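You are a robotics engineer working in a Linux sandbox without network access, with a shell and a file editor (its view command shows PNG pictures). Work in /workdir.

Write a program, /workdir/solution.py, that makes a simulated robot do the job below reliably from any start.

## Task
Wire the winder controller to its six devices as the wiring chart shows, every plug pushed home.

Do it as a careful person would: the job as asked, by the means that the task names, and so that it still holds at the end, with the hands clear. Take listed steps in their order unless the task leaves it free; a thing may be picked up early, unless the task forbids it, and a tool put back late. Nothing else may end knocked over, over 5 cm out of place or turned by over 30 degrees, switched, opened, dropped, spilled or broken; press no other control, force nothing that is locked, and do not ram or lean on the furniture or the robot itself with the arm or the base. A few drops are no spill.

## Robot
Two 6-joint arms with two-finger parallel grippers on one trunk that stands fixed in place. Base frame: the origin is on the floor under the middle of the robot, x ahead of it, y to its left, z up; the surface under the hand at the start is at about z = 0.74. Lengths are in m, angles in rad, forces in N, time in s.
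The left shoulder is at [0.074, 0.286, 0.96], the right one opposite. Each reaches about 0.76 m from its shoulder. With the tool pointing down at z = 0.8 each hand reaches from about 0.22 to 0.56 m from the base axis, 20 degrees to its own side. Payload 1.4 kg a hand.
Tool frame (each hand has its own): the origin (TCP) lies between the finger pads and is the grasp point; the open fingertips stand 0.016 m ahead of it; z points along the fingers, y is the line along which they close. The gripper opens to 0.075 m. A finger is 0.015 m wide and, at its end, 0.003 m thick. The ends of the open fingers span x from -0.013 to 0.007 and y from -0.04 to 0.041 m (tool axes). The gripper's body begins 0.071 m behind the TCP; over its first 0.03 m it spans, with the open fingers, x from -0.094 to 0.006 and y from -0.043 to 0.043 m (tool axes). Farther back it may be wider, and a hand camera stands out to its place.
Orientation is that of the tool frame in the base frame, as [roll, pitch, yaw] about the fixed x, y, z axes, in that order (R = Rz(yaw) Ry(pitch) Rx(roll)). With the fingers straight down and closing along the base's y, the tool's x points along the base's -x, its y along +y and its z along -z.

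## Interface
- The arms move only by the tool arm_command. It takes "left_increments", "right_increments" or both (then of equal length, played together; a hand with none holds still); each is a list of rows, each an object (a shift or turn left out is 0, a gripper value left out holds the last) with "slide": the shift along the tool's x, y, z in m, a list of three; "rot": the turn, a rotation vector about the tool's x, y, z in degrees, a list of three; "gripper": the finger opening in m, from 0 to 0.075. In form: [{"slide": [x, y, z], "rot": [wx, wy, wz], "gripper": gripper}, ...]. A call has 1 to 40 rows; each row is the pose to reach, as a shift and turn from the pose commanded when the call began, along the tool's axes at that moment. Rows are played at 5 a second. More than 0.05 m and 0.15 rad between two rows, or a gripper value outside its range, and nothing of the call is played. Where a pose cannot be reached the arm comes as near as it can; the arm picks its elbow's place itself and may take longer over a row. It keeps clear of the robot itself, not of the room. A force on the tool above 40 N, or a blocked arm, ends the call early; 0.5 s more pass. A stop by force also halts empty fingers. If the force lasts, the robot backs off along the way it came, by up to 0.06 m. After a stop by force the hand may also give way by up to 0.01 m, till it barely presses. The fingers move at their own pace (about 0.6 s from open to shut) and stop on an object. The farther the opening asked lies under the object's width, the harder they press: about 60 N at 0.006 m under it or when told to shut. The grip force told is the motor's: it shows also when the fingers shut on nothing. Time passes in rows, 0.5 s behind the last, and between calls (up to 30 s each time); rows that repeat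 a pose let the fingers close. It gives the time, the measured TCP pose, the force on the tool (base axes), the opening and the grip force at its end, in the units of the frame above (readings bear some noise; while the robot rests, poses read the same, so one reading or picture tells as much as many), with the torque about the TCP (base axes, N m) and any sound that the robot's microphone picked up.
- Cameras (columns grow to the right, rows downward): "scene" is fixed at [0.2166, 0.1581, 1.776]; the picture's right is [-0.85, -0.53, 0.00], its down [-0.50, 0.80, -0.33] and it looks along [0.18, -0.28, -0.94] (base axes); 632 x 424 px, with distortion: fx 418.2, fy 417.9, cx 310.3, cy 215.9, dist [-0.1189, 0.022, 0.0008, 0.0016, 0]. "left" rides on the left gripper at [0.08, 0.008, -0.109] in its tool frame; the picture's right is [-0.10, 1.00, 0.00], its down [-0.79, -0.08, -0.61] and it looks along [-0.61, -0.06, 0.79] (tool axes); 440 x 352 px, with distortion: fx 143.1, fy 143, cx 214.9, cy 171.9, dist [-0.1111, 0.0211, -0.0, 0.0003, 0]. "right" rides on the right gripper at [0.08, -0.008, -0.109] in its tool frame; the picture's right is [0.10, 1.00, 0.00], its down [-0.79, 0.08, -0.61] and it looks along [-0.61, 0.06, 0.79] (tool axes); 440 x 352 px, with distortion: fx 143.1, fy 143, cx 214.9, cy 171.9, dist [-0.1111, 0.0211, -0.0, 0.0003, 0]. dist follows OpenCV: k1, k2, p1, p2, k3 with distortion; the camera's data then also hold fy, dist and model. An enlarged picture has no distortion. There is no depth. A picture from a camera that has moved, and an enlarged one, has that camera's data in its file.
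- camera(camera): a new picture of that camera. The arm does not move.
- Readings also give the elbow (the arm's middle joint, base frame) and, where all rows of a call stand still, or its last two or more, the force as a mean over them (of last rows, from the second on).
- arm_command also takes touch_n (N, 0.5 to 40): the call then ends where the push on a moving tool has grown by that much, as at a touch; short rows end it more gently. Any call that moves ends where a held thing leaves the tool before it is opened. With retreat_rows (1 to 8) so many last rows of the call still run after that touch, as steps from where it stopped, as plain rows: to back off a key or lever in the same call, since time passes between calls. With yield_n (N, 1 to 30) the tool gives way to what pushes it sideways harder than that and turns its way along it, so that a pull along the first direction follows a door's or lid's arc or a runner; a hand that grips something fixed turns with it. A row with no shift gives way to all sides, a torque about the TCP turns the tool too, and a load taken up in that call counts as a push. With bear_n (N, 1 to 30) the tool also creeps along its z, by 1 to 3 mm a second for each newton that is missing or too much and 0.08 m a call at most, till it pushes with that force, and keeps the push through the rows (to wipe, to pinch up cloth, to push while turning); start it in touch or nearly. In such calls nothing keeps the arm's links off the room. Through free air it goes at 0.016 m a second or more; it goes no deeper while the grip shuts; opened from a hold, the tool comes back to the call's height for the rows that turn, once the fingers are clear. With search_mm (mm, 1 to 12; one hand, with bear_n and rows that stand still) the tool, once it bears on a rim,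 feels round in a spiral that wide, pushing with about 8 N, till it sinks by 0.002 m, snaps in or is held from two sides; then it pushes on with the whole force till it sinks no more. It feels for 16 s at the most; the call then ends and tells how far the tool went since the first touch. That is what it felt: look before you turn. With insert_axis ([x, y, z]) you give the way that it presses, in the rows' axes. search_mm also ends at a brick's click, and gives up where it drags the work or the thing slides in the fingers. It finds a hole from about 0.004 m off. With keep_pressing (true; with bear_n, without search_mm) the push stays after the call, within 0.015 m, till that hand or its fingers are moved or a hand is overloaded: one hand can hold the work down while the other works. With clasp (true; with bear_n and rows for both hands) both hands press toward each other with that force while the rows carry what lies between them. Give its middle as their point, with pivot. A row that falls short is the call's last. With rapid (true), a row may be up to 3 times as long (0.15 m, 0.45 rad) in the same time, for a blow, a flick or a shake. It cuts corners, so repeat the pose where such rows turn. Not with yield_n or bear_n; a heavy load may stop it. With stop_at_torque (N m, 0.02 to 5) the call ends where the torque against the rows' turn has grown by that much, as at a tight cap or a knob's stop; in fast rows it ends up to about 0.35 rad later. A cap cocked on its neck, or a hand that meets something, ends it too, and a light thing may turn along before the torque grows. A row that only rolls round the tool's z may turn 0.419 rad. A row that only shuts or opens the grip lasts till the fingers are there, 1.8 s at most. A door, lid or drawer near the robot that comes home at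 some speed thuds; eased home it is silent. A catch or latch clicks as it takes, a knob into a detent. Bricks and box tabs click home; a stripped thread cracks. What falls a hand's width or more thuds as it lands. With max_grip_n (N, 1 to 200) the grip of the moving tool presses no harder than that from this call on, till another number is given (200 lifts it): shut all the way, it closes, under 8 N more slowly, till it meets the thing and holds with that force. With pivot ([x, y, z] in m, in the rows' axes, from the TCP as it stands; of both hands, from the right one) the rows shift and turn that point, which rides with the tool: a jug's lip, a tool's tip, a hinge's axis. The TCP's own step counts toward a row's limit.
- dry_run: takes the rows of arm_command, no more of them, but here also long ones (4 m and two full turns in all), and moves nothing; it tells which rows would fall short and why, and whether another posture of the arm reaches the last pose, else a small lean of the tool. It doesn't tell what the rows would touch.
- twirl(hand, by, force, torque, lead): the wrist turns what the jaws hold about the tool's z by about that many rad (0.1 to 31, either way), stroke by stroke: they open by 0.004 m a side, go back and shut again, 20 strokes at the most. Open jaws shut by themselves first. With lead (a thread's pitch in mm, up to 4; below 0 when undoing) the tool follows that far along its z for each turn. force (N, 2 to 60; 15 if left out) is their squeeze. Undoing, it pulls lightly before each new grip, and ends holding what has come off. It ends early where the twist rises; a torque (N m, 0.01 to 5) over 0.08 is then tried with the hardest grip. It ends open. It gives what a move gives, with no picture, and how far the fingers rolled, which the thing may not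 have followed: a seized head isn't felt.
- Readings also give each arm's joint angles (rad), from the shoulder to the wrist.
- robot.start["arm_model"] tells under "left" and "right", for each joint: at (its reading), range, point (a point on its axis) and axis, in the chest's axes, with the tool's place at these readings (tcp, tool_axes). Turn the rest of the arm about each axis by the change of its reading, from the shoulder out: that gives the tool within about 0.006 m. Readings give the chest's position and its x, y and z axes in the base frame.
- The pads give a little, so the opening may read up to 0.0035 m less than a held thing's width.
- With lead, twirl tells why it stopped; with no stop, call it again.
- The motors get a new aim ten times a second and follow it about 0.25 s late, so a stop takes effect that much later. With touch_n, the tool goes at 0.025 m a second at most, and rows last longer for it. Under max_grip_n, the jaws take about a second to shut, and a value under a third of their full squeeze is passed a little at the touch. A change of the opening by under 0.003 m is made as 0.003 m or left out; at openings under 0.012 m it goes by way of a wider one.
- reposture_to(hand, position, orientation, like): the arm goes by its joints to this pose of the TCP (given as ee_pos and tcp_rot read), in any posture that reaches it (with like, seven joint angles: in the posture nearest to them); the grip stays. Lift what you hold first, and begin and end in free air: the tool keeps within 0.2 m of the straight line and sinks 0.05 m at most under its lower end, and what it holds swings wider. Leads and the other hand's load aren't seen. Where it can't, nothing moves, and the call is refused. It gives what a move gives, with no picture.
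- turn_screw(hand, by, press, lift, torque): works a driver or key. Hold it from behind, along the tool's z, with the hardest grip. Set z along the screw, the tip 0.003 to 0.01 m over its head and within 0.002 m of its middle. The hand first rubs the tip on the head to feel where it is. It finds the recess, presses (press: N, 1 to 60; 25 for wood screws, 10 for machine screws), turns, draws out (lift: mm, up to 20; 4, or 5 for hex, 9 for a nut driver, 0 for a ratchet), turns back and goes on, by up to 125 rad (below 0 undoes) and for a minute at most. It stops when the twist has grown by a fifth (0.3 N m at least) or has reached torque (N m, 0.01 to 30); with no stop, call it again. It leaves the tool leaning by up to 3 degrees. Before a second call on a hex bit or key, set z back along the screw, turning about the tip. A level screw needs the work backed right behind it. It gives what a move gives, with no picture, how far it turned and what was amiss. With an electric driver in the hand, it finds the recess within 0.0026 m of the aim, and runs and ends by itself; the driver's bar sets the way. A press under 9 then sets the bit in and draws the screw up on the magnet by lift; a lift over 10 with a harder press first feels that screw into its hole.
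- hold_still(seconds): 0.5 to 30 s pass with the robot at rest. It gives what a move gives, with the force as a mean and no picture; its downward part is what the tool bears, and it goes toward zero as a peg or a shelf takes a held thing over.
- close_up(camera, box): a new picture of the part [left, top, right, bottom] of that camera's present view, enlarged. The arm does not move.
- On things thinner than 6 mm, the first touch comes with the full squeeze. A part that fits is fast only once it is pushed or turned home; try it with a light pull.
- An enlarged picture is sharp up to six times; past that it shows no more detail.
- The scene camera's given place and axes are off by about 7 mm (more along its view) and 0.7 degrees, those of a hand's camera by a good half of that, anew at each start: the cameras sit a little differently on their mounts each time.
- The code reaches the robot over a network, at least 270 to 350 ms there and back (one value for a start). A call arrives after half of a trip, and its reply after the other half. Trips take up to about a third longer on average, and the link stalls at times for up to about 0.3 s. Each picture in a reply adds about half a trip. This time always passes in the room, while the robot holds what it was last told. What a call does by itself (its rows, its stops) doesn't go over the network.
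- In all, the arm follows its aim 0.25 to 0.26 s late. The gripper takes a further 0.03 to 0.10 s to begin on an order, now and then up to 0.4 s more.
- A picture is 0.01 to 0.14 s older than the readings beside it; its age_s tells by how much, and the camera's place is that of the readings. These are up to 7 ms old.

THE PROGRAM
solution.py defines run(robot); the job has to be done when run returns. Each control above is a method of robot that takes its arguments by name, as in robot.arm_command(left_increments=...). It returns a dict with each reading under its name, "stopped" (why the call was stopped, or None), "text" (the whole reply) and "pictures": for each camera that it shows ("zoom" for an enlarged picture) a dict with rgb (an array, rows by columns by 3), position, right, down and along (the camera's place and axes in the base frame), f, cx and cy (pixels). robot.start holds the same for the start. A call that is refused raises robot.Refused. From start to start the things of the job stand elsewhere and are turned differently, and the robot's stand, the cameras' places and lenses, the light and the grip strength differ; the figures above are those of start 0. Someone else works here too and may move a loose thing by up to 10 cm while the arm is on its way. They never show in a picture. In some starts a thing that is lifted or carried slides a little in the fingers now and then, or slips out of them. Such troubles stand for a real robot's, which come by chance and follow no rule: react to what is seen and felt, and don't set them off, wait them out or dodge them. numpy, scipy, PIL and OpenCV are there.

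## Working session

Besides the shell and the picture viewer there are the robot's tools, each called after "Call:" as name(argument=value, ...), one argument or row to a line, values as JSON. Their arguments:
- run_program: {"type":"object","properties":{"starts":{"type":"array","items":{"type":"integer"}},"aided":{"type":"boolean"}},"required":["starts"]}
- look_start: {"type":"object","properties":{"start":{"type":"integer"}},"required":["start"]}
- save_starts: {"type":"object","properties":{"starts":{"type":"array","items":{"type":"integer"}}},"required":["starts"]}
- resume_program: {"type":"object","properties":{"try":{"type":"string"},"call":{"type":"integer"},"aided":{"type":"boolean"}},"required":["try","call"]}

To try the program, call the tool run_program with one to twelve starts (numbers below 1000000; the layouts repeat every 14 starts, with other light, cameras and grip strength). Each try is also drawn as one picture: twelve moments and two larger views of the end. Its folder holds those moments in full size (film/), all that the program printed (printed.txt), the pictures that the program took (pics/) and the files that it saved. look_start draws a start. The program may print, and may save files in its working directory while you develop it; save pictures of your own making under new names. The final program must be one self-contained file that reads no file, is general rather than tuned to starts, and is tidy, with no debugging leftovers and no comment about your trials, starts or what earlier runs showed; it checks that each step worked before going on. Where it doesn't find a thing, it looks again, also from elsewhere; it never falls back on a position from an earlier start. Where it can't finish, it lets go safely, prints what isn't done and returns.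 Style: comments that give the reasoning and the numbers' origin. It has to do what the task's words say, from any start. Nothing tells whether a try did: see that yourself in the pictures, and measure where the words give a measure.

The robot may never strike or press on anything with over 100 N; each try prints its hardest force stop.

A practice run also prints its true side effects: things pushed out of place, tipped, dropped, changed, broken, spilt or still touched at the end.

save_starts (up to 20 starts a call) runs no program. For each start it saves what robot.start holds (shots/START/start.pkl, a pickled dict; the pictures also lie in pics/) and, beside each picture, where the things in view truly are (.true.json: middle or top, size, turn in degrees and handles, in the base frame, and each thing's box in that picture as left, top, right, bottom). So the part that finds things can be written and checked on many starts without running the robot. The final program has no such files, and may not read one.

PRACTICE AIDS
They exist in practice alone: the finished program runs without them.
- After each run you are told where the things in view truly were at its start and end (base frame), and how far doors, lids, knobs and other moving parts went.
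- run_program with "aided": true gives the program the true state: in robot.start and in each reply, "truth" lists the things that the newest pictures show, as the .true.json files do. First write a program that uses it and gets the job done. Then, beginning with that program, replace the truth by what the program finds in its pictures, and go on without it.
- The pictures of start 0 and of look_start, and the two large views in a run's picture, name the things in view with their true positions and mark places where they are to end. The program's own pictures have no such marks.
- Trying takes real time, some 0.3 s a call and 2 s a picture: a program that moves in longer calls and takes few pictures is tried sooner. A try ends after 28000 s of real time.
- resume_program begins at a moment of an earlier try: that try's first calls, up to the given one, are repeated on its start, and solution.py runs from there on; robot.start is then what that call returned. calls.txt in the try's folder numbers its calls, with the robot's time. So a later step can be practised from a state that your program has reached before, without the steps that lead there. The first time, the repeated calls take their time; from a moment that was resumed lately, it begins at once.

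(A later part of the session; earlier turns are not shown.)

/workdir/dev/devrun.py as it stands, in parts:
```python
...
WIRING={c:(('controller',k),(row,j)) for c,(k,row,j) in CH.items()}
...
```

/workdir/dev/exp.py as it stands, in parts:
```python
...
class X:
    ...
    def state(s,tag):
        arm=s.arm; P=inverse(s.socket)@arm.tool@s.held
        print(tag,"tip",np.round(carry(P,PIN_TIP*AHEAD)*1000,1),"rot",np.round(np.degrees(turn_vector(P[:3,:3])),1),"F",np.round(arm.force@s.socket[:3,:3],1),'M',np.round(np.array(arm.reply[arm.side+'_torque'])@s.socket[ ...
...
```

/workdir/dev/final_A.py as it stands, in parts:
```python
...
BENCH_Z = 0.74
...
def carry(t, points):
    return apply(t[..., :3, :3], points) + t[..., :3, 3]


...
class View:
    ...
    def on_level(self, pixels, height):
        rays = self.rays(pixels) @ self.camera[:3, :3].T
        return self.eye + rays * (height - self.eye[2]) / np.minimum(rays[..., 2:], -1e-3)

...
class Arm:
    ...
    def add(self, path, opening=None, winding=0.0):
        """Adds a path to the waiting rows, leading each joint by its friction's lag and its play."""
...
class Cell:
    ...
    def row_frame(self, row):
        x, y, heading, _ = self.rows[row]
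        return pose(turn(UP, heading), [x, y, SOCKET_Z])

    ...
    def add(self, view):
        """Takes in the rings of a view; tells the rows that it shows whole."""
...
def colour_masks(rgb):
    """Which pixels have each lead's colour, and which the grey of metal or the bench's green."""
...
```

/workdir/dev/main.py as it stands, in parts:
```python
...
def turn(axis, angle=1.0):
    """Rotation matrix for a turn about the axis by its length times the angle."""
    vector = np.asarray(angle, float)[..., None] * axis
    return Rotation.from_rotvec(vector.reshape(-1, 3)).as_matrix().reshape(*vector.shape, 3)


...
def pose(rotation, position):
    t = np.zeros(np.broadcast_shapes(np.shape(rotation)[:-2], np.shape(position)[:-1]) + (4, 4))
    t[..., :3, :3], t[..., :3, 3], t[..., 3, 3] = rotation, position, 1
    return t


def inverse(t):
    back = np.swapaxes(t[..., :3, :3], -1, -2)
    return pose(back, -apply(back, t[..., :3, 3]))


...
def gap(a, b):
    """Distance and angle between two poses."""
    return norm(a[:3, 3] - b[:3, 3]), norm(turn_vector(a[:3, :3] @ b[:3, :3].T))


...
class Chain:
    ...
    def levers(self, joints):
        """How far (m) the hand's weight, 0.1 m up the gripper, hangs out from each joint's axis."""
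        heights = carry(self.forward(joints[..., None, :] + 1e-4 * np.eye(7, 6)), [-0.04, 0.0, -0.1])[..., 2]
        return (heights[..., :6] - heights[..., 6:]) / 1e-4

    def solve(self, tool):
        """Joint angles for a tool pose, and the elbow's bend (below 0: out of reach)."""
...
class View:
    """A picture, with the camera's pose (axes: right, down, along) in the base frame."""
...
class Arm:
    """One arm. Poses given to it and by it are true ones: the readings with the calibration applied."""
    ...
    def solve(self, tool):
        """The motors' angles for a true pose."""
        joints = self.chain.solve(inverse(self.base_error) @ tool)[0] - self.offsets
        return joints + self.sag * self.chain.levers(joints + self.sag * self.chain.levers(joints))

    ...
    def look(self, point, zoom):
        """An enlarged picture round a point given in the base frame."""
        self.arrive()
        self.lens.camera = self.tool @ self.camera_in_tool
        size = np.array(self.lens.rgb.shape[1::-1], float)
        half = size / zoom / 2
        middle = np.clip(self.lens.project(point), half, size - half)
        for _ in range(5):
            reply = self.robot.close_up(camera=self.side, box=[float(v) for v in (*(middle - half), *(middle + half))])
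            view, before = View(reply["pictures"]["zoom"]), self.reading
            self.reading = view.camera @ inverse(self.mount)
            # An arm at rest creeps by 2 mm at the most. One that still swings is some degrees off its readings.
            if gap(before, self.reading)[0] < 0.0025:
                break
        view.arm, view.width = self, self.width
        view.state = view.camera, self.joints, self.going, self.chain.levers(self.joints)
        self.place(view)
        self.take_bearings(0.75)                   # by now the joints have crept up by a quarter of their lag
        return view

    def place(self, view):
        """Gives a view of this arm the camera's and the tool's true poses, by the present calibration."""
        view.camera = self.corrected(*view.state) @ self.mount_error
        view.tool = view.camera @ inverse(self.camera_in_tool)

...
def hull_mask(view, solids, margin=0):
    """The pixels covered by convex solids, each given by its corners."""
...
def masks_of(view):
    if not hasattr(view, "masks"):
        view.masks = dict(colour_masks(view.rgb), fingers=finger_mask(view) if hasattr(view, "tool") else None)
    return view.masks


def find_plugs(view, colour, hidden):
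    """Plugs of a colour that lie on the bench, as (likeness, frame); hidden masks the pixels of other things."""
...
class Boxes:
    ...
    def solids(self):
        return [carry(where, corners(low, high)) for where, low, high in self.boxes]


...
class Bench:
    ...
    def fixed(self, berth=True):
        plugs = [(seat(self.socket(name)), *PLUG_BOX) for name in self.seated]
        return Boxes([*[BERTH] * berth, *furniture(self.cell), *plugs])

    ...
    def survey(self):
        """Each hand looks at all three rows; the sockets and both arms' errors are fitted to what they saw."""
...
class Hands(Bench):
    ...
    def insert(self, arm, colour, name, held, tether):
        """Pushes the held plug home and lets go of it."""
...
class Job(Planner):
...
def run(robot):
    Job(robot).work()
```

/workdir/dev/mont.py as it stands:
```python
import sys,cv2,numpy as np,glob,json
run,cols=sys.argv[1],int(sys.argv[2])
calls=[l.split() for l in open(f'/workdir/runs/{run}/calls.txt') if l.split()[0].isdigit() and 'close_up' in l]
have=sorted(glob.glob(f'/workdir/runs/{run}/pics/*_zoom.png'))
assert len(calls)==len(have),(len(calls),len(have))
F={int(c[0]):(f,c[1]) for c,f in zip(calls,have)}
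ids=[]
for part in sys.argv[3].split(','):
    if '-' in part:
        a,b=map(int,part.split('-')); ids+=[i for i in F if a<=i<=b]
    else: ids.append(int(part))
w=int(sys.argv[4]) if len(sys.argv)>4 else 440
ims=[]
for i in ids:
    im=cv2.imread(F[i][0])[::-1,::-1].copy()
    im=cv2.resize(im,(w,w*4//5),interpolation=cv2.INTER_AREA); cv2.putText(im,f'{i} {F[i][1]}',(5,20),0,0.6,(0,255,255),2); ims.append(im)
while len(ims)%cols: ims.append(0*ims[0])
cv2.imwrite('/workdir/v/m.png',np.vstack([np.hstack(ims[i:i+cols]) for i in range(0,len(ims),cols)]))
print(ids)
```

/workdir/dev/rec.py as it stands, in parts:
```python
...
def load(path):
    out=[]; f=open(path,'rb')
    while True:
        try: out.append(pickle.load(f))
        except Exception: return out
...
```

View /workdir/v/m.png

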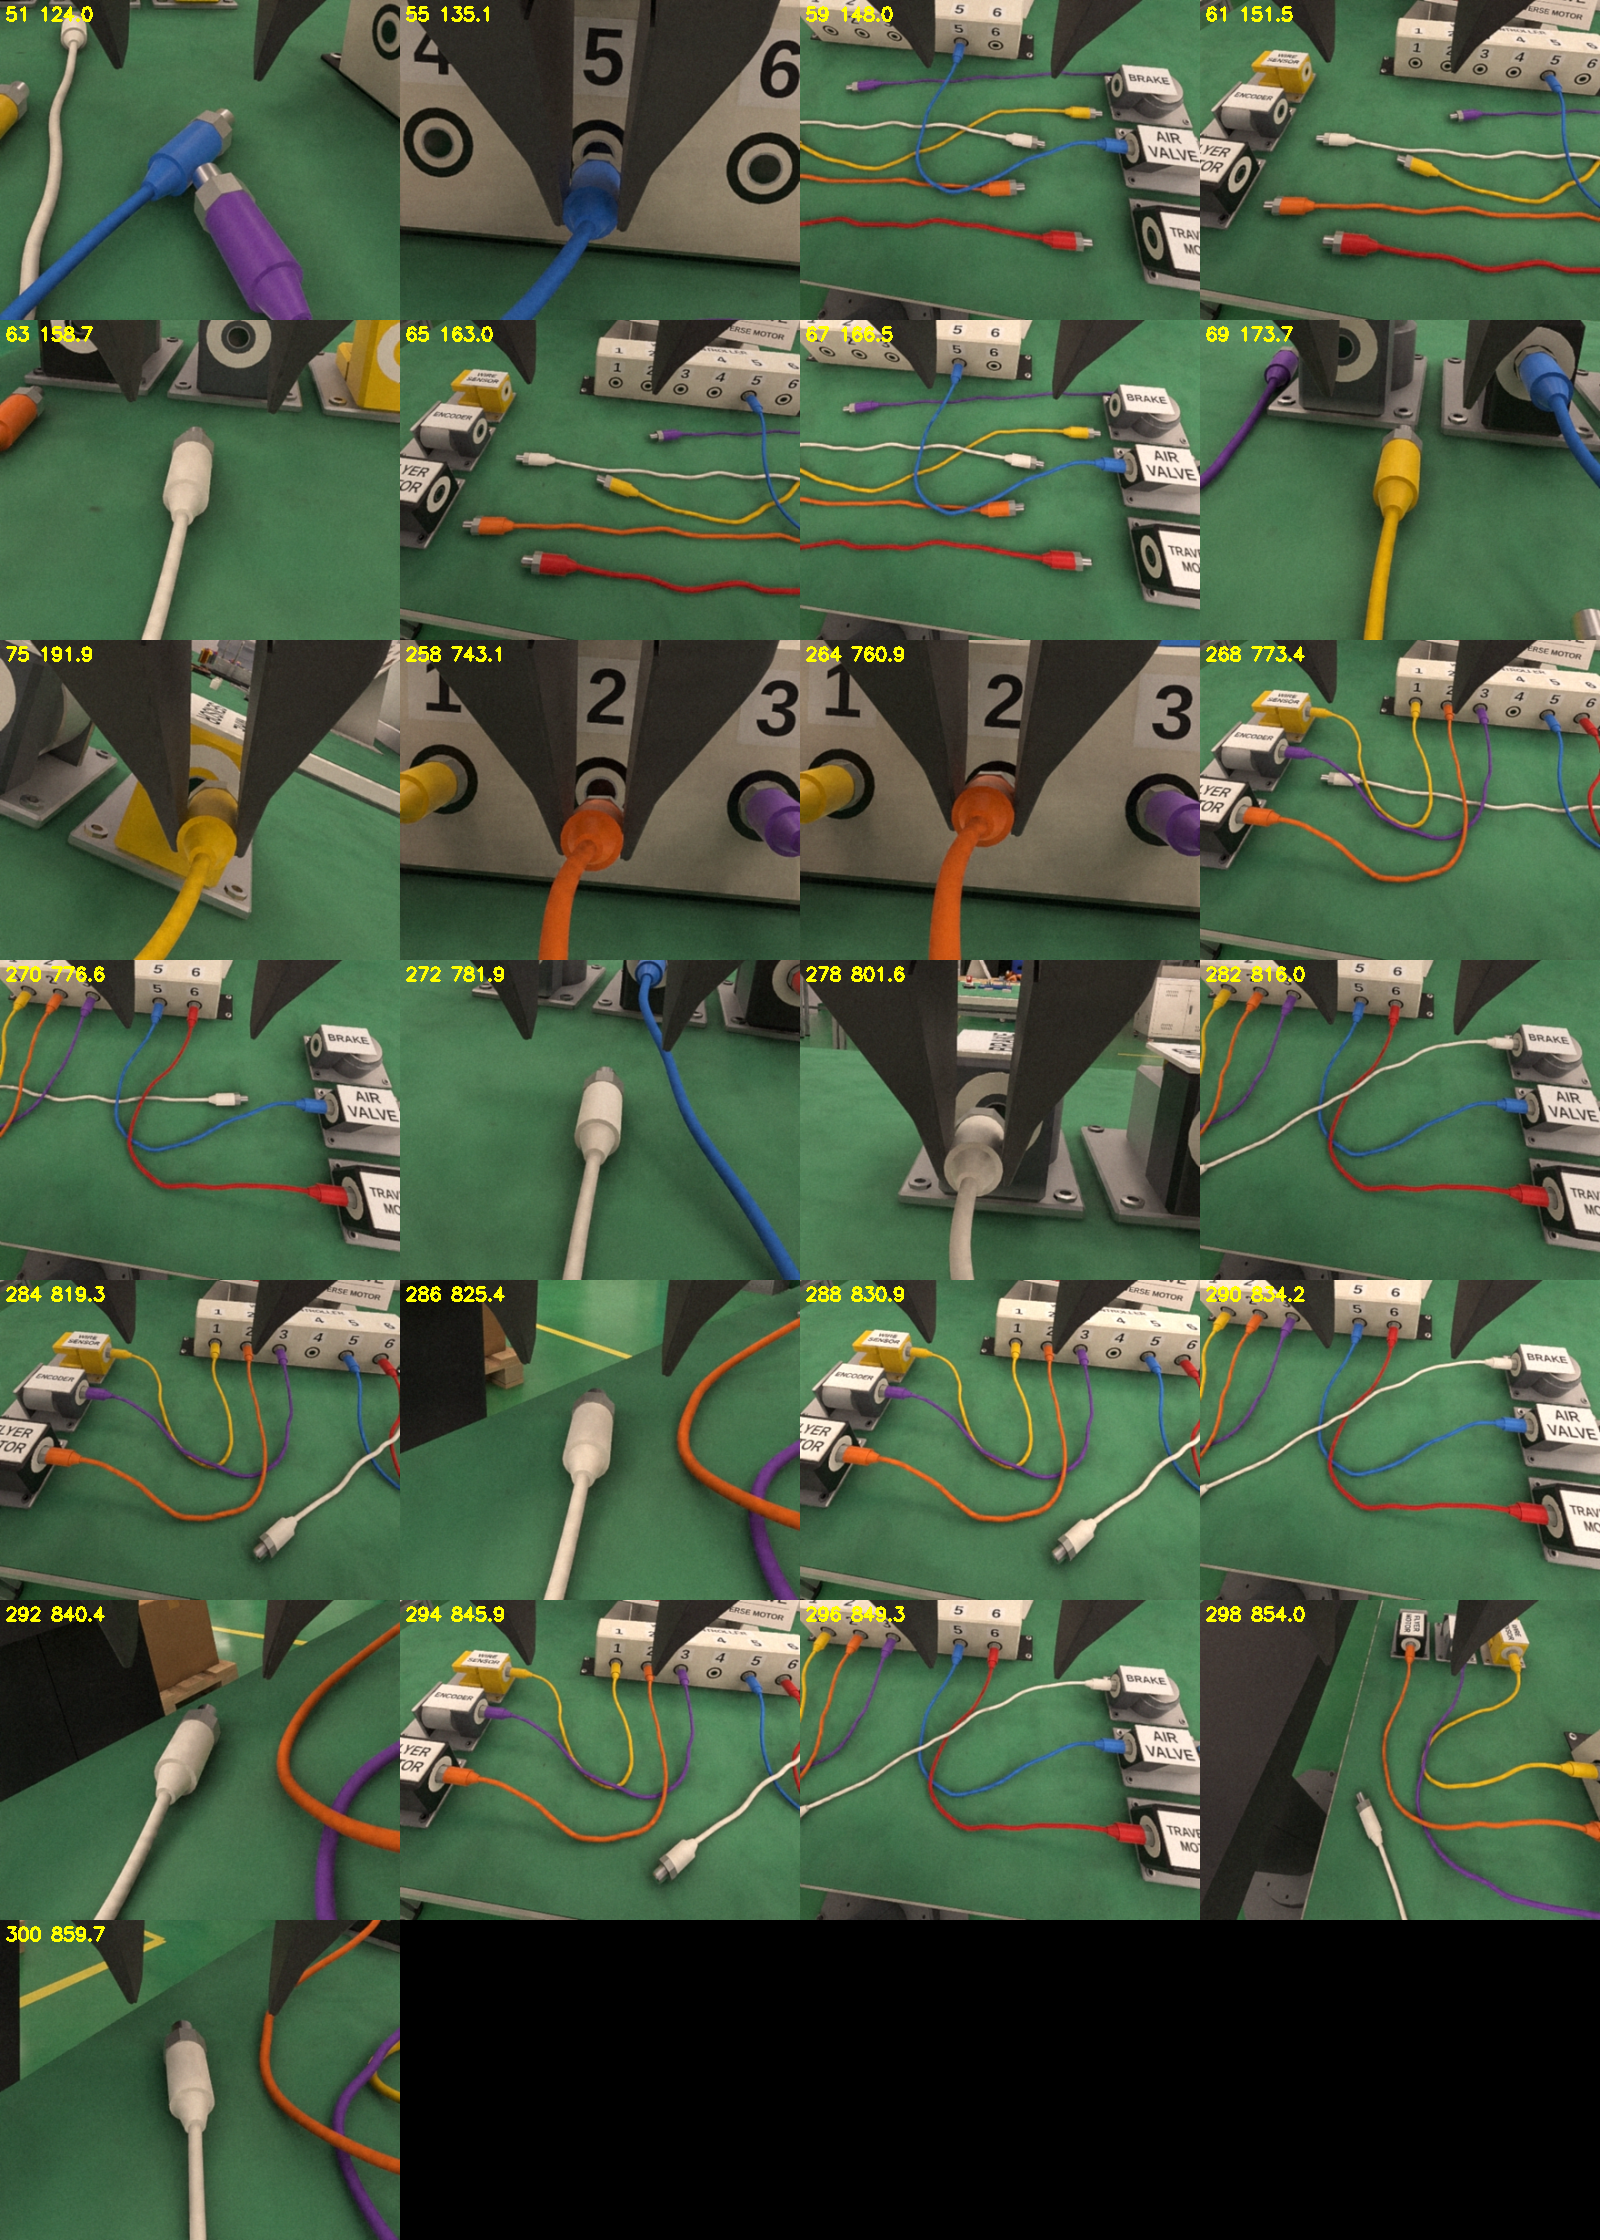

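```bash
cd /workdir && cat runs/040_start99/pics/004_zoom.json; cat runs/040_start99/pics/000_right.json | head -c 900; echo; cat dev/devrun.py | head -60; cat dev/rec.py | head -80; python - <<'EOF'
import pickle
s=pickle.load(open('/workdir/shots/1/start.pkl','rb'))
print(s.keys())
EOF
```

```text
{"position": [0.2136, -0.077, 0.9492], "right": [-0.0628, 0.996, -0.0636], "down": [0.0492, 0.0667, 0.9965], "along": [0.9968, 0.0594, -0.0531], "f": 232.0, "cx": 227.3, "cy": 299.8, "age_s": 0.024}{"position": [0.2405, -0.2382, 1.1102], "right": [-0.0988, 0.9951, 0.0113], "down": [0.7846, 0.0709, 0.6159], "along": [0.6121, 0.0698, -0.7877], "f": 143.1, "cx": 214.9, "cy": 171.9, "fy": 143.0, "dist": [-0.1111, 0.0211, -0.0, 0.0003, 0], "model": "radial", "age_s": 0.032}
import sys
sys.path.insert(0,'/workdir/dev')
import main
from main import *
import rec,pickle,ck
np.set_printoptions(precision=4,suppress=True,linewidth=250)
_f=[None]; _n=[0]; _last=[None]
def DEBUG(v,tag,**k):
    if _f[0] is None: _f[0]=open('views.pkl','wb')
    pickle.dump((tag,v.rgb.astype(np.uint8),v.camera,getattr(v,'tool',np.eye(4)),v.f,v.centre,getattr(v,'width',0),k),_f[0]); _f[0].flush()
    if tag in ('bad grip','top','chart','inspect'): print(f'    [view {_n[0]} {tag}]')
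    _n[0]+=1
def STATE(p,tag):
    arm=p.arm; P=inverse(p.socket)@arm.tool@p.held@rolled(-p.roll)
    print(f"  {tag}: tip",np.round(carry(P,PIN_TIP*AHEAD)*1000,1),"rot",np.round(np.degrees(turn_vector(P[:3,:3])),1),"F",np.round(arm.force@p.socket[:3,:3],1),arm.heard,(arm.hitch or "")[:70])
_k=[0]
def CHECKPOINT(J):
    if _last[0]==J.robot.n: return
    _last[0]=J.robot.n; ck.save(J,f's{_k[0]}'); _k[0]+=1
main.DEBUG=DEBUG; main.STATE=STATE; main.CHECKPOINT=CHECKPOINT
CH={'yellow':(0,'left',2),'orange':(1,'left',0),'purple':(2,'left',1),'white':(3,'right',0),'blue':(4,'right',1),'red':(5,'right',2)}
WIRING={c:(('controller',k),(row,j)) for c,(k,row,j) in CH.items()}
def fresh(J):
    from collections import Counter
    for k,v in dict(stalls=0,tried_ends=[],caught=set(),cords={},wiring=WIRING,pushes={},misses=[],setbacks=Counter(),unsure={},crossings=np.zeros((0,3)),top_views=[]).items():
        if not hasattr(J,k): setattr(J,k,v)
    if not hasattr(J.cell,'chart'): J.cell.chart=None
    return J
import pickle,sys,time,zlib
class Rec:
    """Records every call and reply."""
    def __init__(s,robot,name='calls.pkl'):
        s._r=robot; s.start=robot.start; s.Refused=robot.Refused; s.n=0; s._f=open(name,'wb'); pickle.dump(('start',{},robot.start,0),s._f)
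    def __getattr__(s,k):
        if k.startswith('__'): raise AttributeError(k)
        def f(**kw):
            t=time.time(); r=getattr(s._r,k)(**kw); s.n+=1
            pickle.dump((k,kw,r,time.time()-t),s._f); s._f.flush(); return r
        return f
def load(path):
    out=[]; f=open(path,'rb')
    while True:
        try: out.append(pickle.load(f))
        except Exception: return out
def quiet():
    sys.stdout=open('log.txt','w',buffering=1)
class Replay:
    """Gives the recorded replies in their order."""
    class Refused(Exception): pass
    def __init__(s,path,n=0):
        s._c=load(path); s.start=s._c[0][2]; s.n=n
    def __getattr__(s,k):
        if k.startswith('_'): raise AttributeError(k)
        def f(**kw):
            s.n+=1; assert s._c[s.n][0]==k,(s.n,k,s._c[s.n][0]); return s._c[s.n][2]
        return f
dict_keys(['stopped', 'text', 'time', 'left_ee_pos', 'left_tcp_rot', 'left_wrist_force', 'left_torque', 'left_gripper_width', 'left_gripper_force', 'left_joint angles', 'left_elbow', 'right_ee_pos', 'right_tcp_rot', 'right_wrist_force', 'right_torque', 'right_gripper_width', 'right_gripper_force', 'right_joint angles', 'right_elbow', 'chest position', 'chest axes', 'pictures', 'arm_model'])
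```

Call:
save_starts(
  starts=[99,102,125,117],
)

```text
shots/99: start.pkl, pics/000_scene.true.json, pics/000_right.true.json, pics/000_left.true.json
shots/102: start.pkl, pics/000_scene.true.json, pics/000_right.true.json, pics/000_left.true.json
shots/125: start.pkl, pics/000_scene.true.json, pics/000_right.true.json, pics/000_left.true.json
shots/117: start.pkl, pics/000_scene.true.json, pics/000_right.true.json, pics/000_left.true.json
```

```bash
cd /workdir && cat > dev/pv.py <<'EOF'
"""Rebuilds the views of a try that left no log."""
from devrun import *
import main,glob,json
from PIL import Image
main.DEBUG=lambda *a,**k:None
class Fake:
    class Refused(Exception): pass
    def __init__(s,run):
        s.start=pickle.load(open(f'/workdir/shots/{run.split("start")[1]}/start.pkl','rb'))
        calls=[l.split() for l in open(f'/workdir/runs/{run}/calls.txt') if 'close_up' in l]
        s.files=dict(zip([int(c[0]) for c in calls],sorted(glob.glob(f'/workdir/runs/{run}/pics/*_zoom.png'))))
        s.order=list(s.files); s.k=0; s.state=dict(s.start); s.arms={side:Arm(s,side) for side in ('left','right')}
    def picture(s,n):
        p=json.load(open(s.files[n][:-3]+'json')); p['rgb']=np.array(Image.open(s.files[n]).convert('RGB')); return p
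    def put(s,side,reading):
        s.state[side+'_ee_pos']=reading[:3,3]; s.state[side+'_tcp_rot']=Rotation.from_matrix(reading[:3,:3]).as_euler('xyz')
        s.state[side+'_joint angles']=np.insert(s.arms[side].chain.solve(reading)[0],2,0)
    def arm_command(s,**kw):
        (key,rows),=kw.items(); side=key.split('_')[0]; a=s.arms[side]
        a.command=a.command@pose(turn(np.radians(rows[-1]['rot'])),rows[-1]['slide'])
        seen=View(s.picture(s.order[s.k])).camera@inverse(a.mount)
        s.put(side,seen if gap(seen,a.command)[0]<0.03 else a.command); return dict(s.state,stopped=None)
    def close_up(s,camera,box):
        s.k+=1; return {'pictures':{'zoom':s.picture(s.order[s.k-1])}}
def load(run):
    R=Fake(run); J=Job(R)
    orig=Arm.take_bearings
    def tb(arm,share=1.0): orig(arm,share); R.arms[arm.side].command=arm.command.copy()
    Arm.take_bearings=tb; J.survey(); Arm.take_bearings=orig
    J.wiring=WIRING
    def view(n,side,width=0.075):
        arm=getattr(J,side); v=View(R.picture(n)); reading=v.camera@inverse(arm.mount); joints=arm.chain.solve(reading)[0]
        v.arm,v.width=arm,width; v.state=v.camera,joints,np.zeros(6),arm.chain.levers(joints); arm.place(v); return v
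    return J,view
EOF
cat > dev/t80.py <<'EOF'
from pv import *
J,view=load('040_start99')
ims=[]
for n in (63,272,286,292,300):
    v=view(n,'right',0.045); m=masks_of(v)
    hid=hull_mask(v,J.fixed(berth=False).solids(),1)
    f=find_plugs(v,'white',hid)
    hue,sat,val=cv2.split(cv2.cvtColor(cv2.GaussianBlur(v.rgb,(0,0),0.8)/255,cv2.COLOR_RGB2HSV))
    w=cv2.erode(m['white'].astype(np.uint8),np.ones((5,5)))>0
    print(n,[(round(s,2),np.round(p[:3,3],3)) for s,p in f],'bench',np.median(val[m['bench']]),'white sat',np.percentile(sat[w],[5,50,95]),'val',np.percentile(val[w],[5,50,95]))
    a=v.rgb.astype(np.uint8).copy(); b=a.copy(); b[m['grey']]=(0,0,255); b[m['white']]=(255,0,255); b[m['fingers']]=(255,255,0)
    ims.append(np.vstack([a[::-1,::-1],b[::-1,::-1]]))
cv2.imwrite('/workdir/v/m.png',np.hstack(ims)[...,::-1])
EOF
sleep 20; ls shots/99; cd dev && python t80.py
```

```text
pics
start.pkl
survey: misfit 0.29 {'controller': [0.515, -0.105, -0.017, -0.006], 'right': [0.365, -0.444, -1.591, -0.006], 'left': [0.374, 0.237, 1.564, -0.001]}
63 [] bench 0.43667942 white sat [0.1655 0.2078 0.2166] val [0.5678 0.6403 0.9058]
272 [(np.float64(0.45), array([ 0.372, -0.323,  0.748]))] bench 0.42526767 white sat [0.1541 0.1898 0.2124] val [0.5732 0.8301 0.8806]
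286 [] bench 0.4172467 white sat [0.2    0.2096 0.2171] val [0.7178 0.8005 0.9534]
292 [] bench 0.39282778 white sat [0.18   0.202  0.2139] val [0.7202 0.8771 0.911 ]
300 [] bench 0.37787777 white sat [0.1973 0.2112 0.2177] val [0.5562 0.689  0.8503]
```

View /workdir/v/m.png

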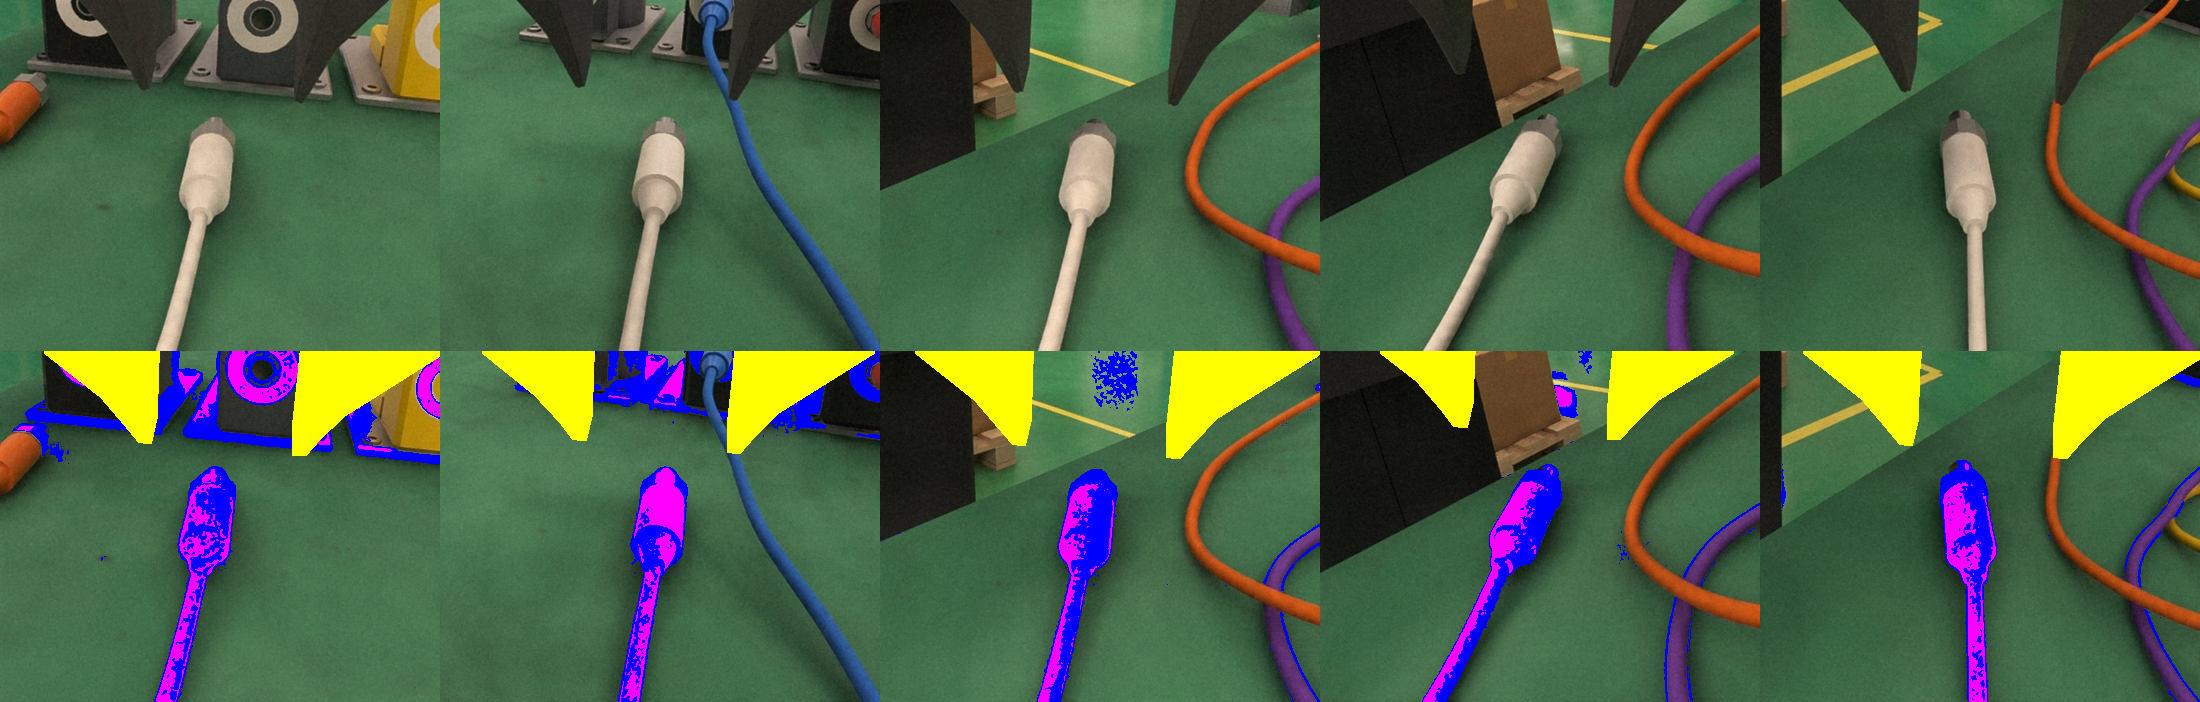

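```bash
cd /workdir/dev && cat > t81.py <<'EOF'
from pv import *
import glob,os
from PIL import Image
# bench colour and the colour of the white lead in the pictures of every start
def stats(rgb):
    rgb=cv2.GaussianBlur(rgb.astype(np.float32),(0,0),0.8)
    hue,sat,val=cv2.split(cv2.cvtColor(rgb/255,cv2.COLOR_RGB2HSV))
    b=(np.abs(hue-140)<35)&(sat>0.25)
    if b.mean()<0.55: return None
    B=np.median(rgb[b],0); bv=np.median(val[b])
    w=((sat<0.33)&(val>1.5*bv)&(rgb.max(2)<245)).astype(np.uint8)
    thin=(cv2.erode(w,np.ones((3,3)))>0)&~(cv2.dilate(cv2.morphologyEx(w,cv2.MORPH_OPEN,np.ones((45,45))),np.ones((25,25)))>0)
    near=cv2.blur(b.astype(np.float32),(61,61))>0.6
    m=thin&near
    if m.sum()<500: return None
    return B,np.median(rgb[m],0)
seen=set()
for run in sorted(glob.glob('/workdir/runs/0[234]*_start*'),reverse=True):
    st=run.split('start')[1]
    if st in seen: continue
    fs=sorted(glob.glob(run+'/pics/*_zoom.png'))
    if len(fs)<25: continue
    seen.add(st); out=[]
    for f in fs:
        s=stats(np.array(Image.open(f).convert('RGB')))
        if s: out.append(np.r_[s[0]/s[0][1],s[1]/s[1][1],1-s[1].min()/s[1].max(),s[0][1],s[1][1]])
    if not out: continue
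    o=np.array(out); 
    rel=o[:,3:6]/o[:,:3]
    print(st.rjust(4),len(o),'bench r,b',np.round(np.median(o[:,[0,2]],0),2),'white r,b',np.round(np.median(o[:,[3,5]],0),2),'sat',np.round(np.percentile(o[:,6],[0,50,100]),2),'white/bench',np.round(np.percentile(rel[:,0],[10,50,90]),2),np.round(np.percentile(rel[:,2],[10,50,90]),2),'G',np.round(np.median(o[:,7:],0)))
EOF
python t81.py
```

```text
  99 44 bench r,b [0.62 0.68] white r,b [1.11 0.88] sat [0.16 0.21 0.22] white/bench [1.76 1.78 1.83] [1.28 1.3  1.3 ] G [109. 199.]
 125 26 bench r,b [0.56 0.7 ] white r,b [1.05 0.91] sat [0.11 0.13 0.15] white/bench [1.82 1.87 1.9 ] [1.29 1.3  1.32] G [ 99. 186.]
 117 8 bench r,b [0.56 0.76] white r,b [1.04 0.97] sat [0.05 0.07 0.08] white/bench [1.78 1.82 1.88] [1.26 1.28 1.32] G [116. 210.]
 102 6 bench r,b [0.6  0.68] white r,b [1.1  0.89] sat [0.14 0.19 0.2 ] white/bench [1.82 1.85 1.86] [1.3  1.31 1.33] G [116. 197.]
 110 11 bench r,b [0.58 0.71] white r,b [1.04 0.91] sat [0.09 0.12 0.23] white/bench [1.52 1.77 1.8 ] [1.23 1.28 1.29] G [111. 206.]
 109 8 bench r,b [0.56 0.74] white r,b [1.03 0.96] sat [0.05 0.07 0.08] white/bench [1.82 1.84 1.87] [1.3  1.3  1.34] G [125. 224.]
 121 4 bench r,b [0.54 0.72] white r,b [0.99 0.95] sat [0.04 0.06 0.07] white/bench [1.75 1.83 1.88] [1.31 1.32 1.33] G [123. 215.]
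 106 3 bench r,b [0.55 0.74] white r,b [1.02 0.96] sat [0.04 0.06 0.06] white/bench [1.82 1.83 1.87] [1.28 1.3  1.3 ] G [128. 225.]
 104 5 bench r,b [0.54 0.74] white r,b [1.02 0.97] sat [0.04 0.05 0.05] white/bench [1.85 1.89 1.93] [1.28 1.31 1.31] G [112. 203.]
 103 8 bench r,b [0.56 0.71] white r,b [1.03 0.94] sat [0.07 0.08 0.09] white/bench [1.8  1.86 1.87] [1.3  1.33 1.34] G [125. 217.]
 119 23 bench r,b [0.51 0.79] white r,b [0.93 1.02] sat [0.08 0.09 0.1 ] white/bench [1.78 1.84 1.88] [1.26 1.29 1.33] G [114. 212.]
 100 7 bench r,b [0.57 0.75] white r,b [1.   0.95] sat [0.05 0.05 0.06] white/bench [1.75 1.76 1.83] [1.27 1.27 1.32] G [101. 159.]
 112 6 bench r,b [0.58 0.69] white r,b [1.04 0.91] sat [0.11 0.13 0.15] white/bench [1.75 1.8  1.82] [1.29 1.31 1.34] G [121. 215.]
 108 11 bench r,b [0.57 0.73] white r,b [1.03 0.95] sat [0.01 0.08 0.1 ] white/bench [1.77 1.79 1.83] [1.26 1.3  1.35] G [114. 207.]
  98 2 bench r,b [0.57 0.71] white r,b [1.05 0.92] sat [0.11 0.13 0.15] white/bench [1.84 1.84 1.85] [1.29 1.3  1.3 ] G [121. 212.]
 107 8 bench r,b [0.58 0.68] white r,b [1.06 0.89] sat [0.14 0.16 0.18] white/bench [1.77 1.82 1.83] [1.28 1.29 1.33] G [104. 190.]
 105 22 bench r,b [0.59 0.69] white r,b [1.07 0.91] sat [0.09 0.15 0.18] white/bench [1.81 1.82 1.89] [1.28 1.3  1.32] G [109. 204.]
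 101 6 bench r,b [0.56 0.72] white r,b [1.04 0.92] sat [0.11 0.12 0.15] white/bench [1.83 1.84 1.88] [1.27 1.29 1.32] G [127. 212.]
```

```bash
cd /workdir/dev && cat > t82.py <<'EOF'
from pv import *
for run,ns,side in (('040_start102',(123,143,145,147,183,185),'left'),('040_start99',(63,65,282,286,292,298,300,278),'right')):
    J,view=load(run)
    for n in ns:
        v=view(n,side); m=colour_masks(v.rgb)['bench']
        px=np.argwhere(m)[::7,::-1]; P=carry(inverse(J.cell.row_frame('controller')),v.on_level(px,BENCH_Z)); c=v.rgb[px[:,1],px[:,0]]; c=c/c[:,1:2]
        on=(P[:,0]>-0.3)&(P[:,0]<0)&(abs(P[:,1])<0.33); off=P[:,0]<-0.35
        print(run,n,'share',round(m.mean(),2),'all',np.round(np.median(c,0),3),'bench',on.sum(),np.round(np.median(c[on],0),3) if on.any() else '','floor',off.sum(),np.round(np.median(c[off],0),3) if off.any() else '')
EOF
python t82.py; cd ..; grep close_up runs/040_start125/calls.txt | awk '{printf "%s:%d ", $1,$2} END{print ""}'
```

```text
survey: misfit 0.30 {'controller': [0.575, -0.103, -0.005, -0.004], 'right': [0.429, -0.443, -1.581, -0.006], 'left': [0.432, 0.238, 1.574, -0.003]}
040_start102 123 share 0.65 all [0.604 1.    0.683] bench 10470 [0.606 1.    0.683] floor 0 
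040_start102 143 share 0.54 all [0.571 1.    0.693] bench 8521 [0.575 1.    0.696] floor 1605 [0.475 1.    0.607]
040_start102 145 share 0.68 all [0.571 1.    0.695] bench 7787 [0.578 1.    0.701] floor 3095 [0.506 1.    0.624]
040_start102 147 share 0.82 all [0.576 1.    0.694] bench 9966 [0.588 1.    0.701] floor 2452 [0.476 1.    0.608]
040_start102 183 share 0.67 all [0.571 1.    0.695] bench 11206 [0.573 1.    0.695] floor 0 
040_start102 185 share 0.68 all [0.575 1.    0.696] bench 9919 [0.577 1.    0.697] floor 173 [0.531 1.    0.626]
survey: misfit 0.29 {'controller': [0.515, -0.105, -0.017, -0.006], 'right': [0.365, -0.444, -1.591, -0.006], 'left': [0.374, 0.237, 1.564, -0.001]}
040_start99 63 share 0.71 all [0.625 1.    0.675] bench 14086 [0.625 1.    0.675] floor 50 [0.483 1.    0.662]
040_start99 65 share 0.64 all [0.621 1.    0.674] bench 10163 [0.624 1.    0.674] floor 0 
040_start99 282 share 0.66 all [0.612 1.    0.675] bench 11199 [0.612 1.    0.675] floor 0 
040_start99 286 share 0.69 all [0.615 1.    0.674] bench 11757 [0.615 1.    0.676] floor 1053 [0.611 1.    0.651]
040_start99 292 share 0.59 all [0.615 1.    0.676] bench 11090 [0.615 1.    0.676] floor 287 [0.667 1.    0.671]
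040_start99 298 share 0.53 all [0.617 1.    0.672] bench 8299 [0.619 1.    0.673] floor 528 [0.566 1.    0.616]
040_start99 300 share 0.78 all [0.606 1.    0.667] bench 12564 [0.607 1.    0.67 ] floor 993 [0.632 1.    0.64 ]
040_start99 278 share 0.36 all [0.64  1.    0.688] bench 2605 [0.63 1.   0.68] floor 0 
3:6 4:6 6:9 7:9 9:14 10:14 12:17 14:22 15:23 18:33 19:33 21:37 22:37 24:41 25:42 27:44 29:52 30:52 32:57 34:60 37:73 43:98 47:111 49:115 51:121 55:131 59:144 61:148 63:155 69:172 73:186 75:189 77:195 81:205 85:218 87:222 89:229 95:249 100:268 102:272 104:277 108:285 112:298 114:302 116:308 122:327 126:342 128:346 131:357 135:367 140:385 142:388 145:401 151:416 153:419 155:424 163:449 166:457 168:460 171:469 173:472 175:477 181:498 187:515 193:532 199:549 207:573 209:576 211:581 217:599 221:612 223:616 225:620 227:628 235:654 239:668 241:671 243:676 251:702 256:719 258:723 260:727 264:739 269:757 271:760 273:765 275:772 277:779 279:785 281:790 283:796 285:805 288:820 290:824 292:827 294:831 296:838 298:843 301:850 303:855 305:861 307:870 309:883 311:900 313:915 315:930 317:946 319:965 321:988 323:1017 325:1020 327:1025 329:1033 331:1039 333:1045 335:1050 337:1056 339:1065 341:1074 343:1078 345:1083 347:1090 349:1097 351:1102 353:1107 355:1114 357:1122 359:1132 361:1136 363:1140 365:1148 367:1154 369:1160 371:1165 373:1171 375:1180 377:1189 383:1207 385:1211 387:1216 393:1235 396:1243 398:1247 400:1251 406:1272 410:1287 412:1290 415:1300 419:1312 424:1332 426:1335 428:1339 431:1346 
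```

```bash
cd /workdir && grep -n '"bench"' src/*.py; python dev/mont.py 040_start125 5 140-168,256-288 380
```

```text
src/40_plugs.py:16:    masks["bench"] = (np.abs(hue - 140) < 30) & (saturation > 0.3)
src/40_plugs.py:17:    bench = np.median(value[masks["bench"]]) if masks["bench"].any() else 0.5
[140, 142, 145, 151, 153, 155, 163, 166, 168, 256, 258, 260, 264, 269, 271, 273, 275, 277, 279, 281, 283, 285, 288]
```

View /workdir/v/m.png

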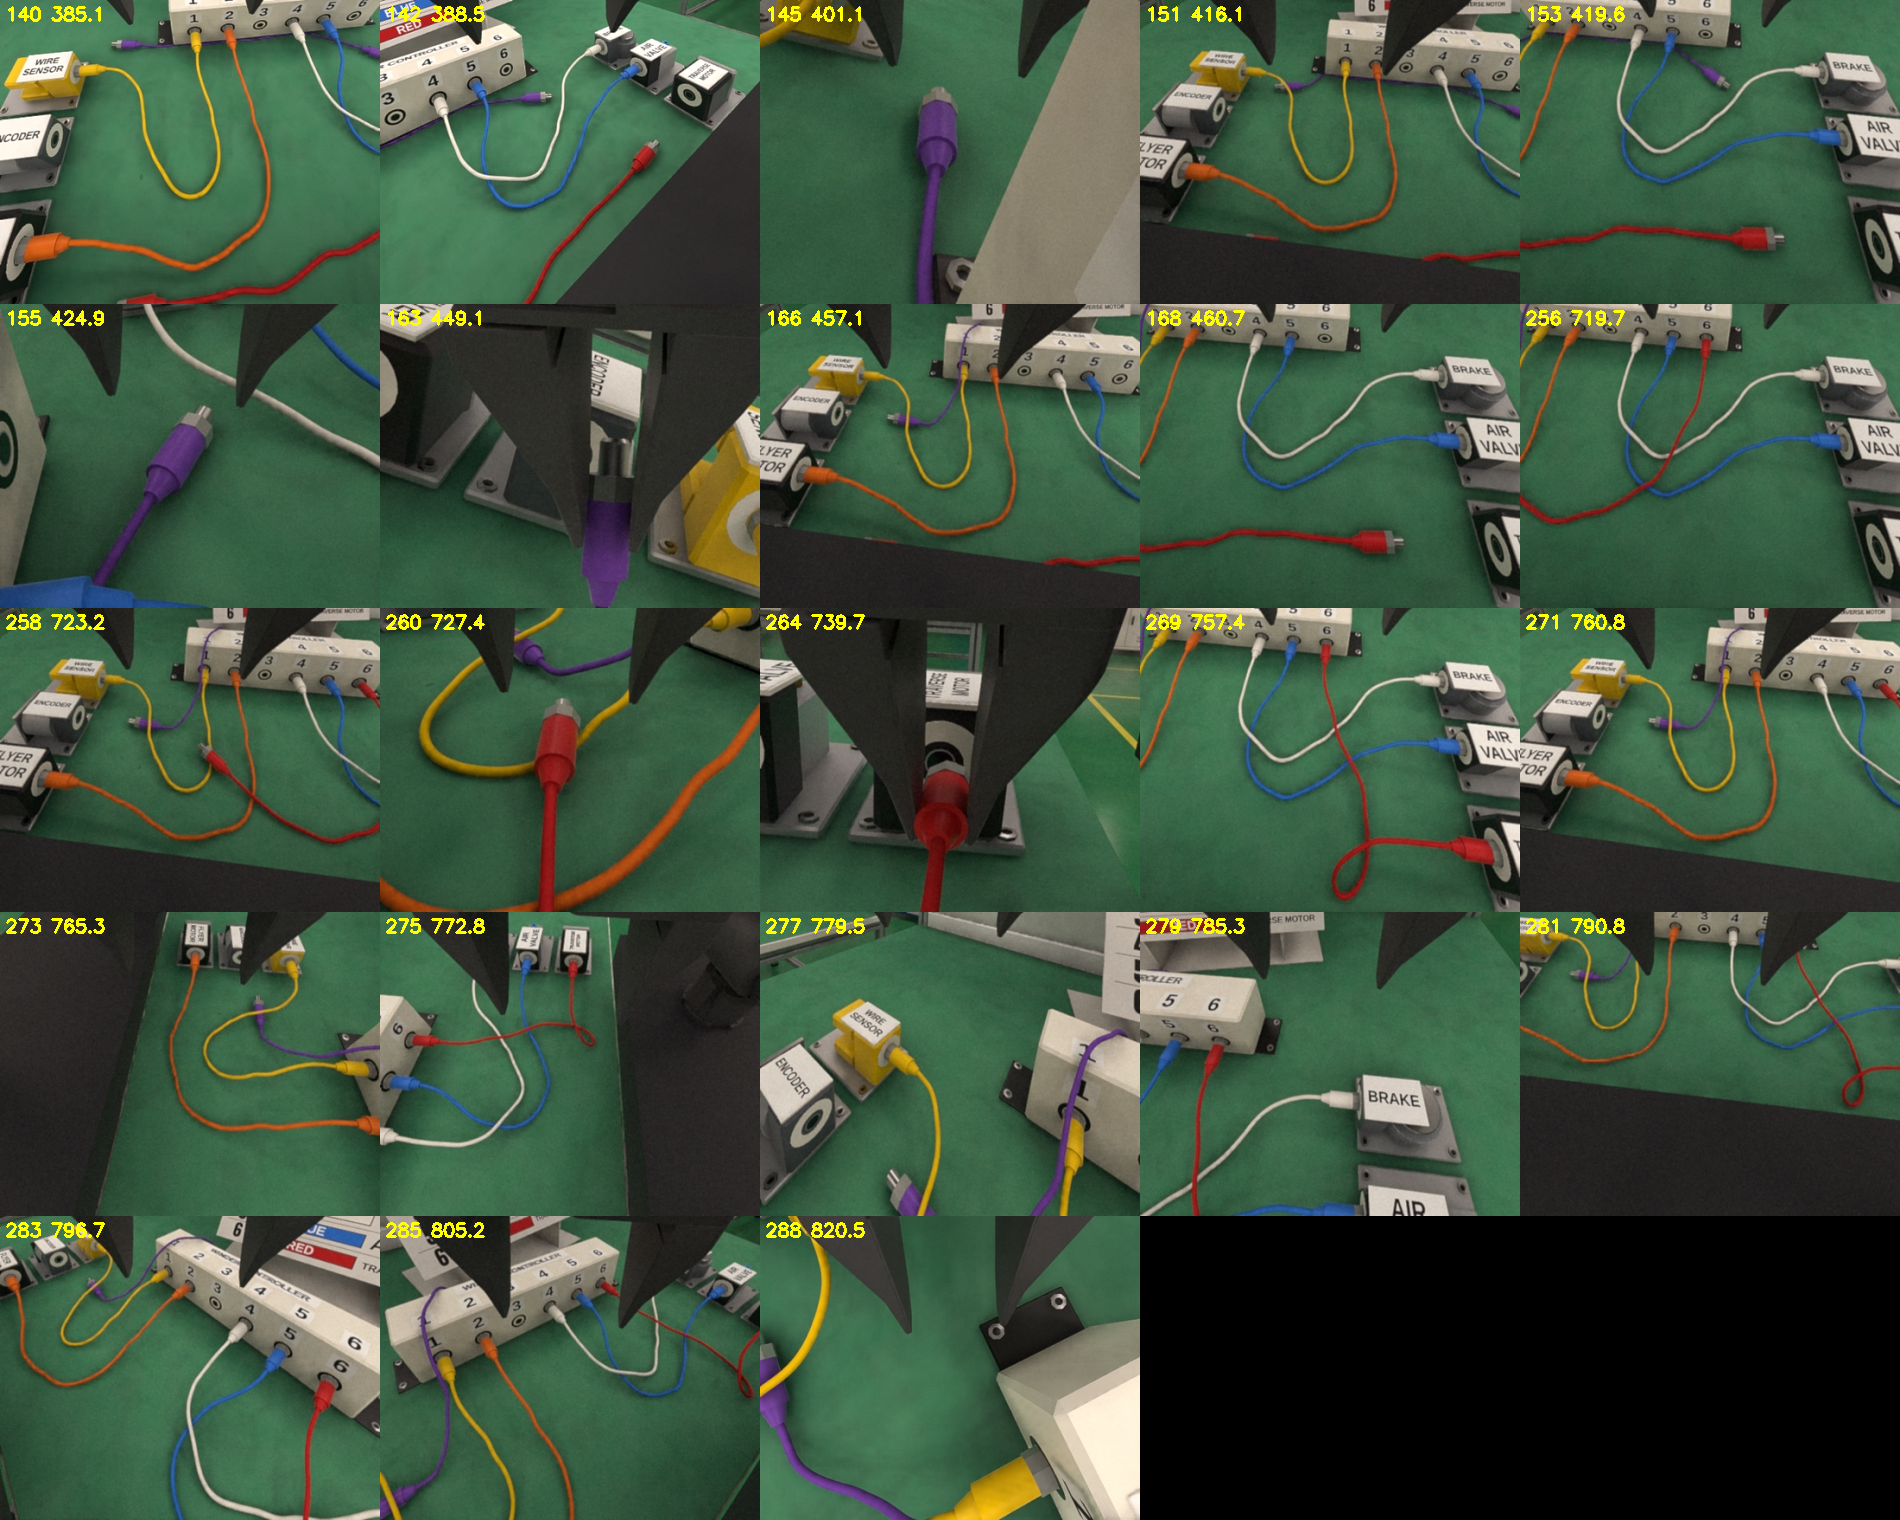

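```bash
cd /workdir/dev && cat t56.py; cat ck.py; grep -n "checkpoint\|Trouble\|Connection red" ../runs/039_start110/log.txt | head -14; cat t61.py
```

```text
from devrun import *
import main,re
main.DEBUG=lambda *a,**k:None
for a in sys.argv[1:]:
    run,c=a.split('/'); n=int(re.search(f'checkpoint {c} after call (\\d+)',open(f'/workdir/runs/{run}/log.txt').read())[1])
    R=rec.Replay(f'/workdir/runs/{run}/calls.pkl',n)
    J=fresh(ck.load(f'/workdir/runs/{run}/{c}.ck',R)); J.search=lambda *a:None
    J.look_round(); print(run,c,n,list(J.seated.values()),dict(J.setbacks)); s=J.next_step()
    print('  ->',s and (type(s).__name__,s.colour,s.arm.side,round(s.cost,1),np.round(np.degrees([s.grasp.tilt,s.grasp.roll,s.grasp.swing])),s.grasp.flipped,s.hold[:2,3],getattr(s,'length',None)))
import pickle,os,numpy as np
def save(job,name):
    r=job.robot; job.robot=None
    for a in job.arms: a.robot=None
    views=job.cell.views; job.cell.views=[]; job.top_views=[]
    pickle.dump(job,open(name+'.ck','wb')); job.cell.views=views
    job.robot=r
    for a in job.arms: a.robot=r
    print('checkpoint',name,'after call',getattr(r,'n',None))
def load(path,robot):
    job=pickle.load(open(path,'rb')); job.robot=robot
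    for a in job.arms: a.robot=robot
    return job
5:checkpoint s0 after call 29
24:checkpoint s1 after call 44
42:checkpoint s2 after call 57
60:checkpoint s3 after call 71
76:checkpoint s4 after call 83
84:Connection red right cost 2.7 [29.  8.  0.] False ('right', 2) [0.223 0.183] 87 spot [0.3346 0.1268 0.7483] None t 225.8
85:Trouble: the right hand was stopped on its way: row 12 (row 12: the arm would meet the robot's body; short by 0.006 m and 0.0 rad)
86:checkpoint s5 after call 88
101:Trouble: the yellow plug slipped out of the fingers
102:checkpoint s6 after call 103
119:checkpoint s7 after call 117
147:checkpoint s8 after call 142
163:checkpoint s9 after call 157
177:checkpoint s10 after call 169
import rec,sys,numpy as np
np.set_printoptions(precision=3,suppress=True,linewidth=220)
C=rec.load(f'/workdir/runs/{sys.argv[1]}/calls.pkl')
for i in range(int(sys.argv[2]),int(sys.argv[3])):
    k,kw,r,t=C[i]
    if k=='arm_command':
        side=list(kw)[0].split('_')[0]
        print(i,side,len(kw[side+'_increments']),r['time'],np.array(r[side+'_ee_pos']),np.array(r[side+'_joint angles']),np.array(r[side+'_wrist_force']),r[side+'_gripper_width'],r.get('heard',''),(r['stopped'] or '')[:80],[r[q] for q in r if 'reach' in q])
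    else: print(i,k)
```

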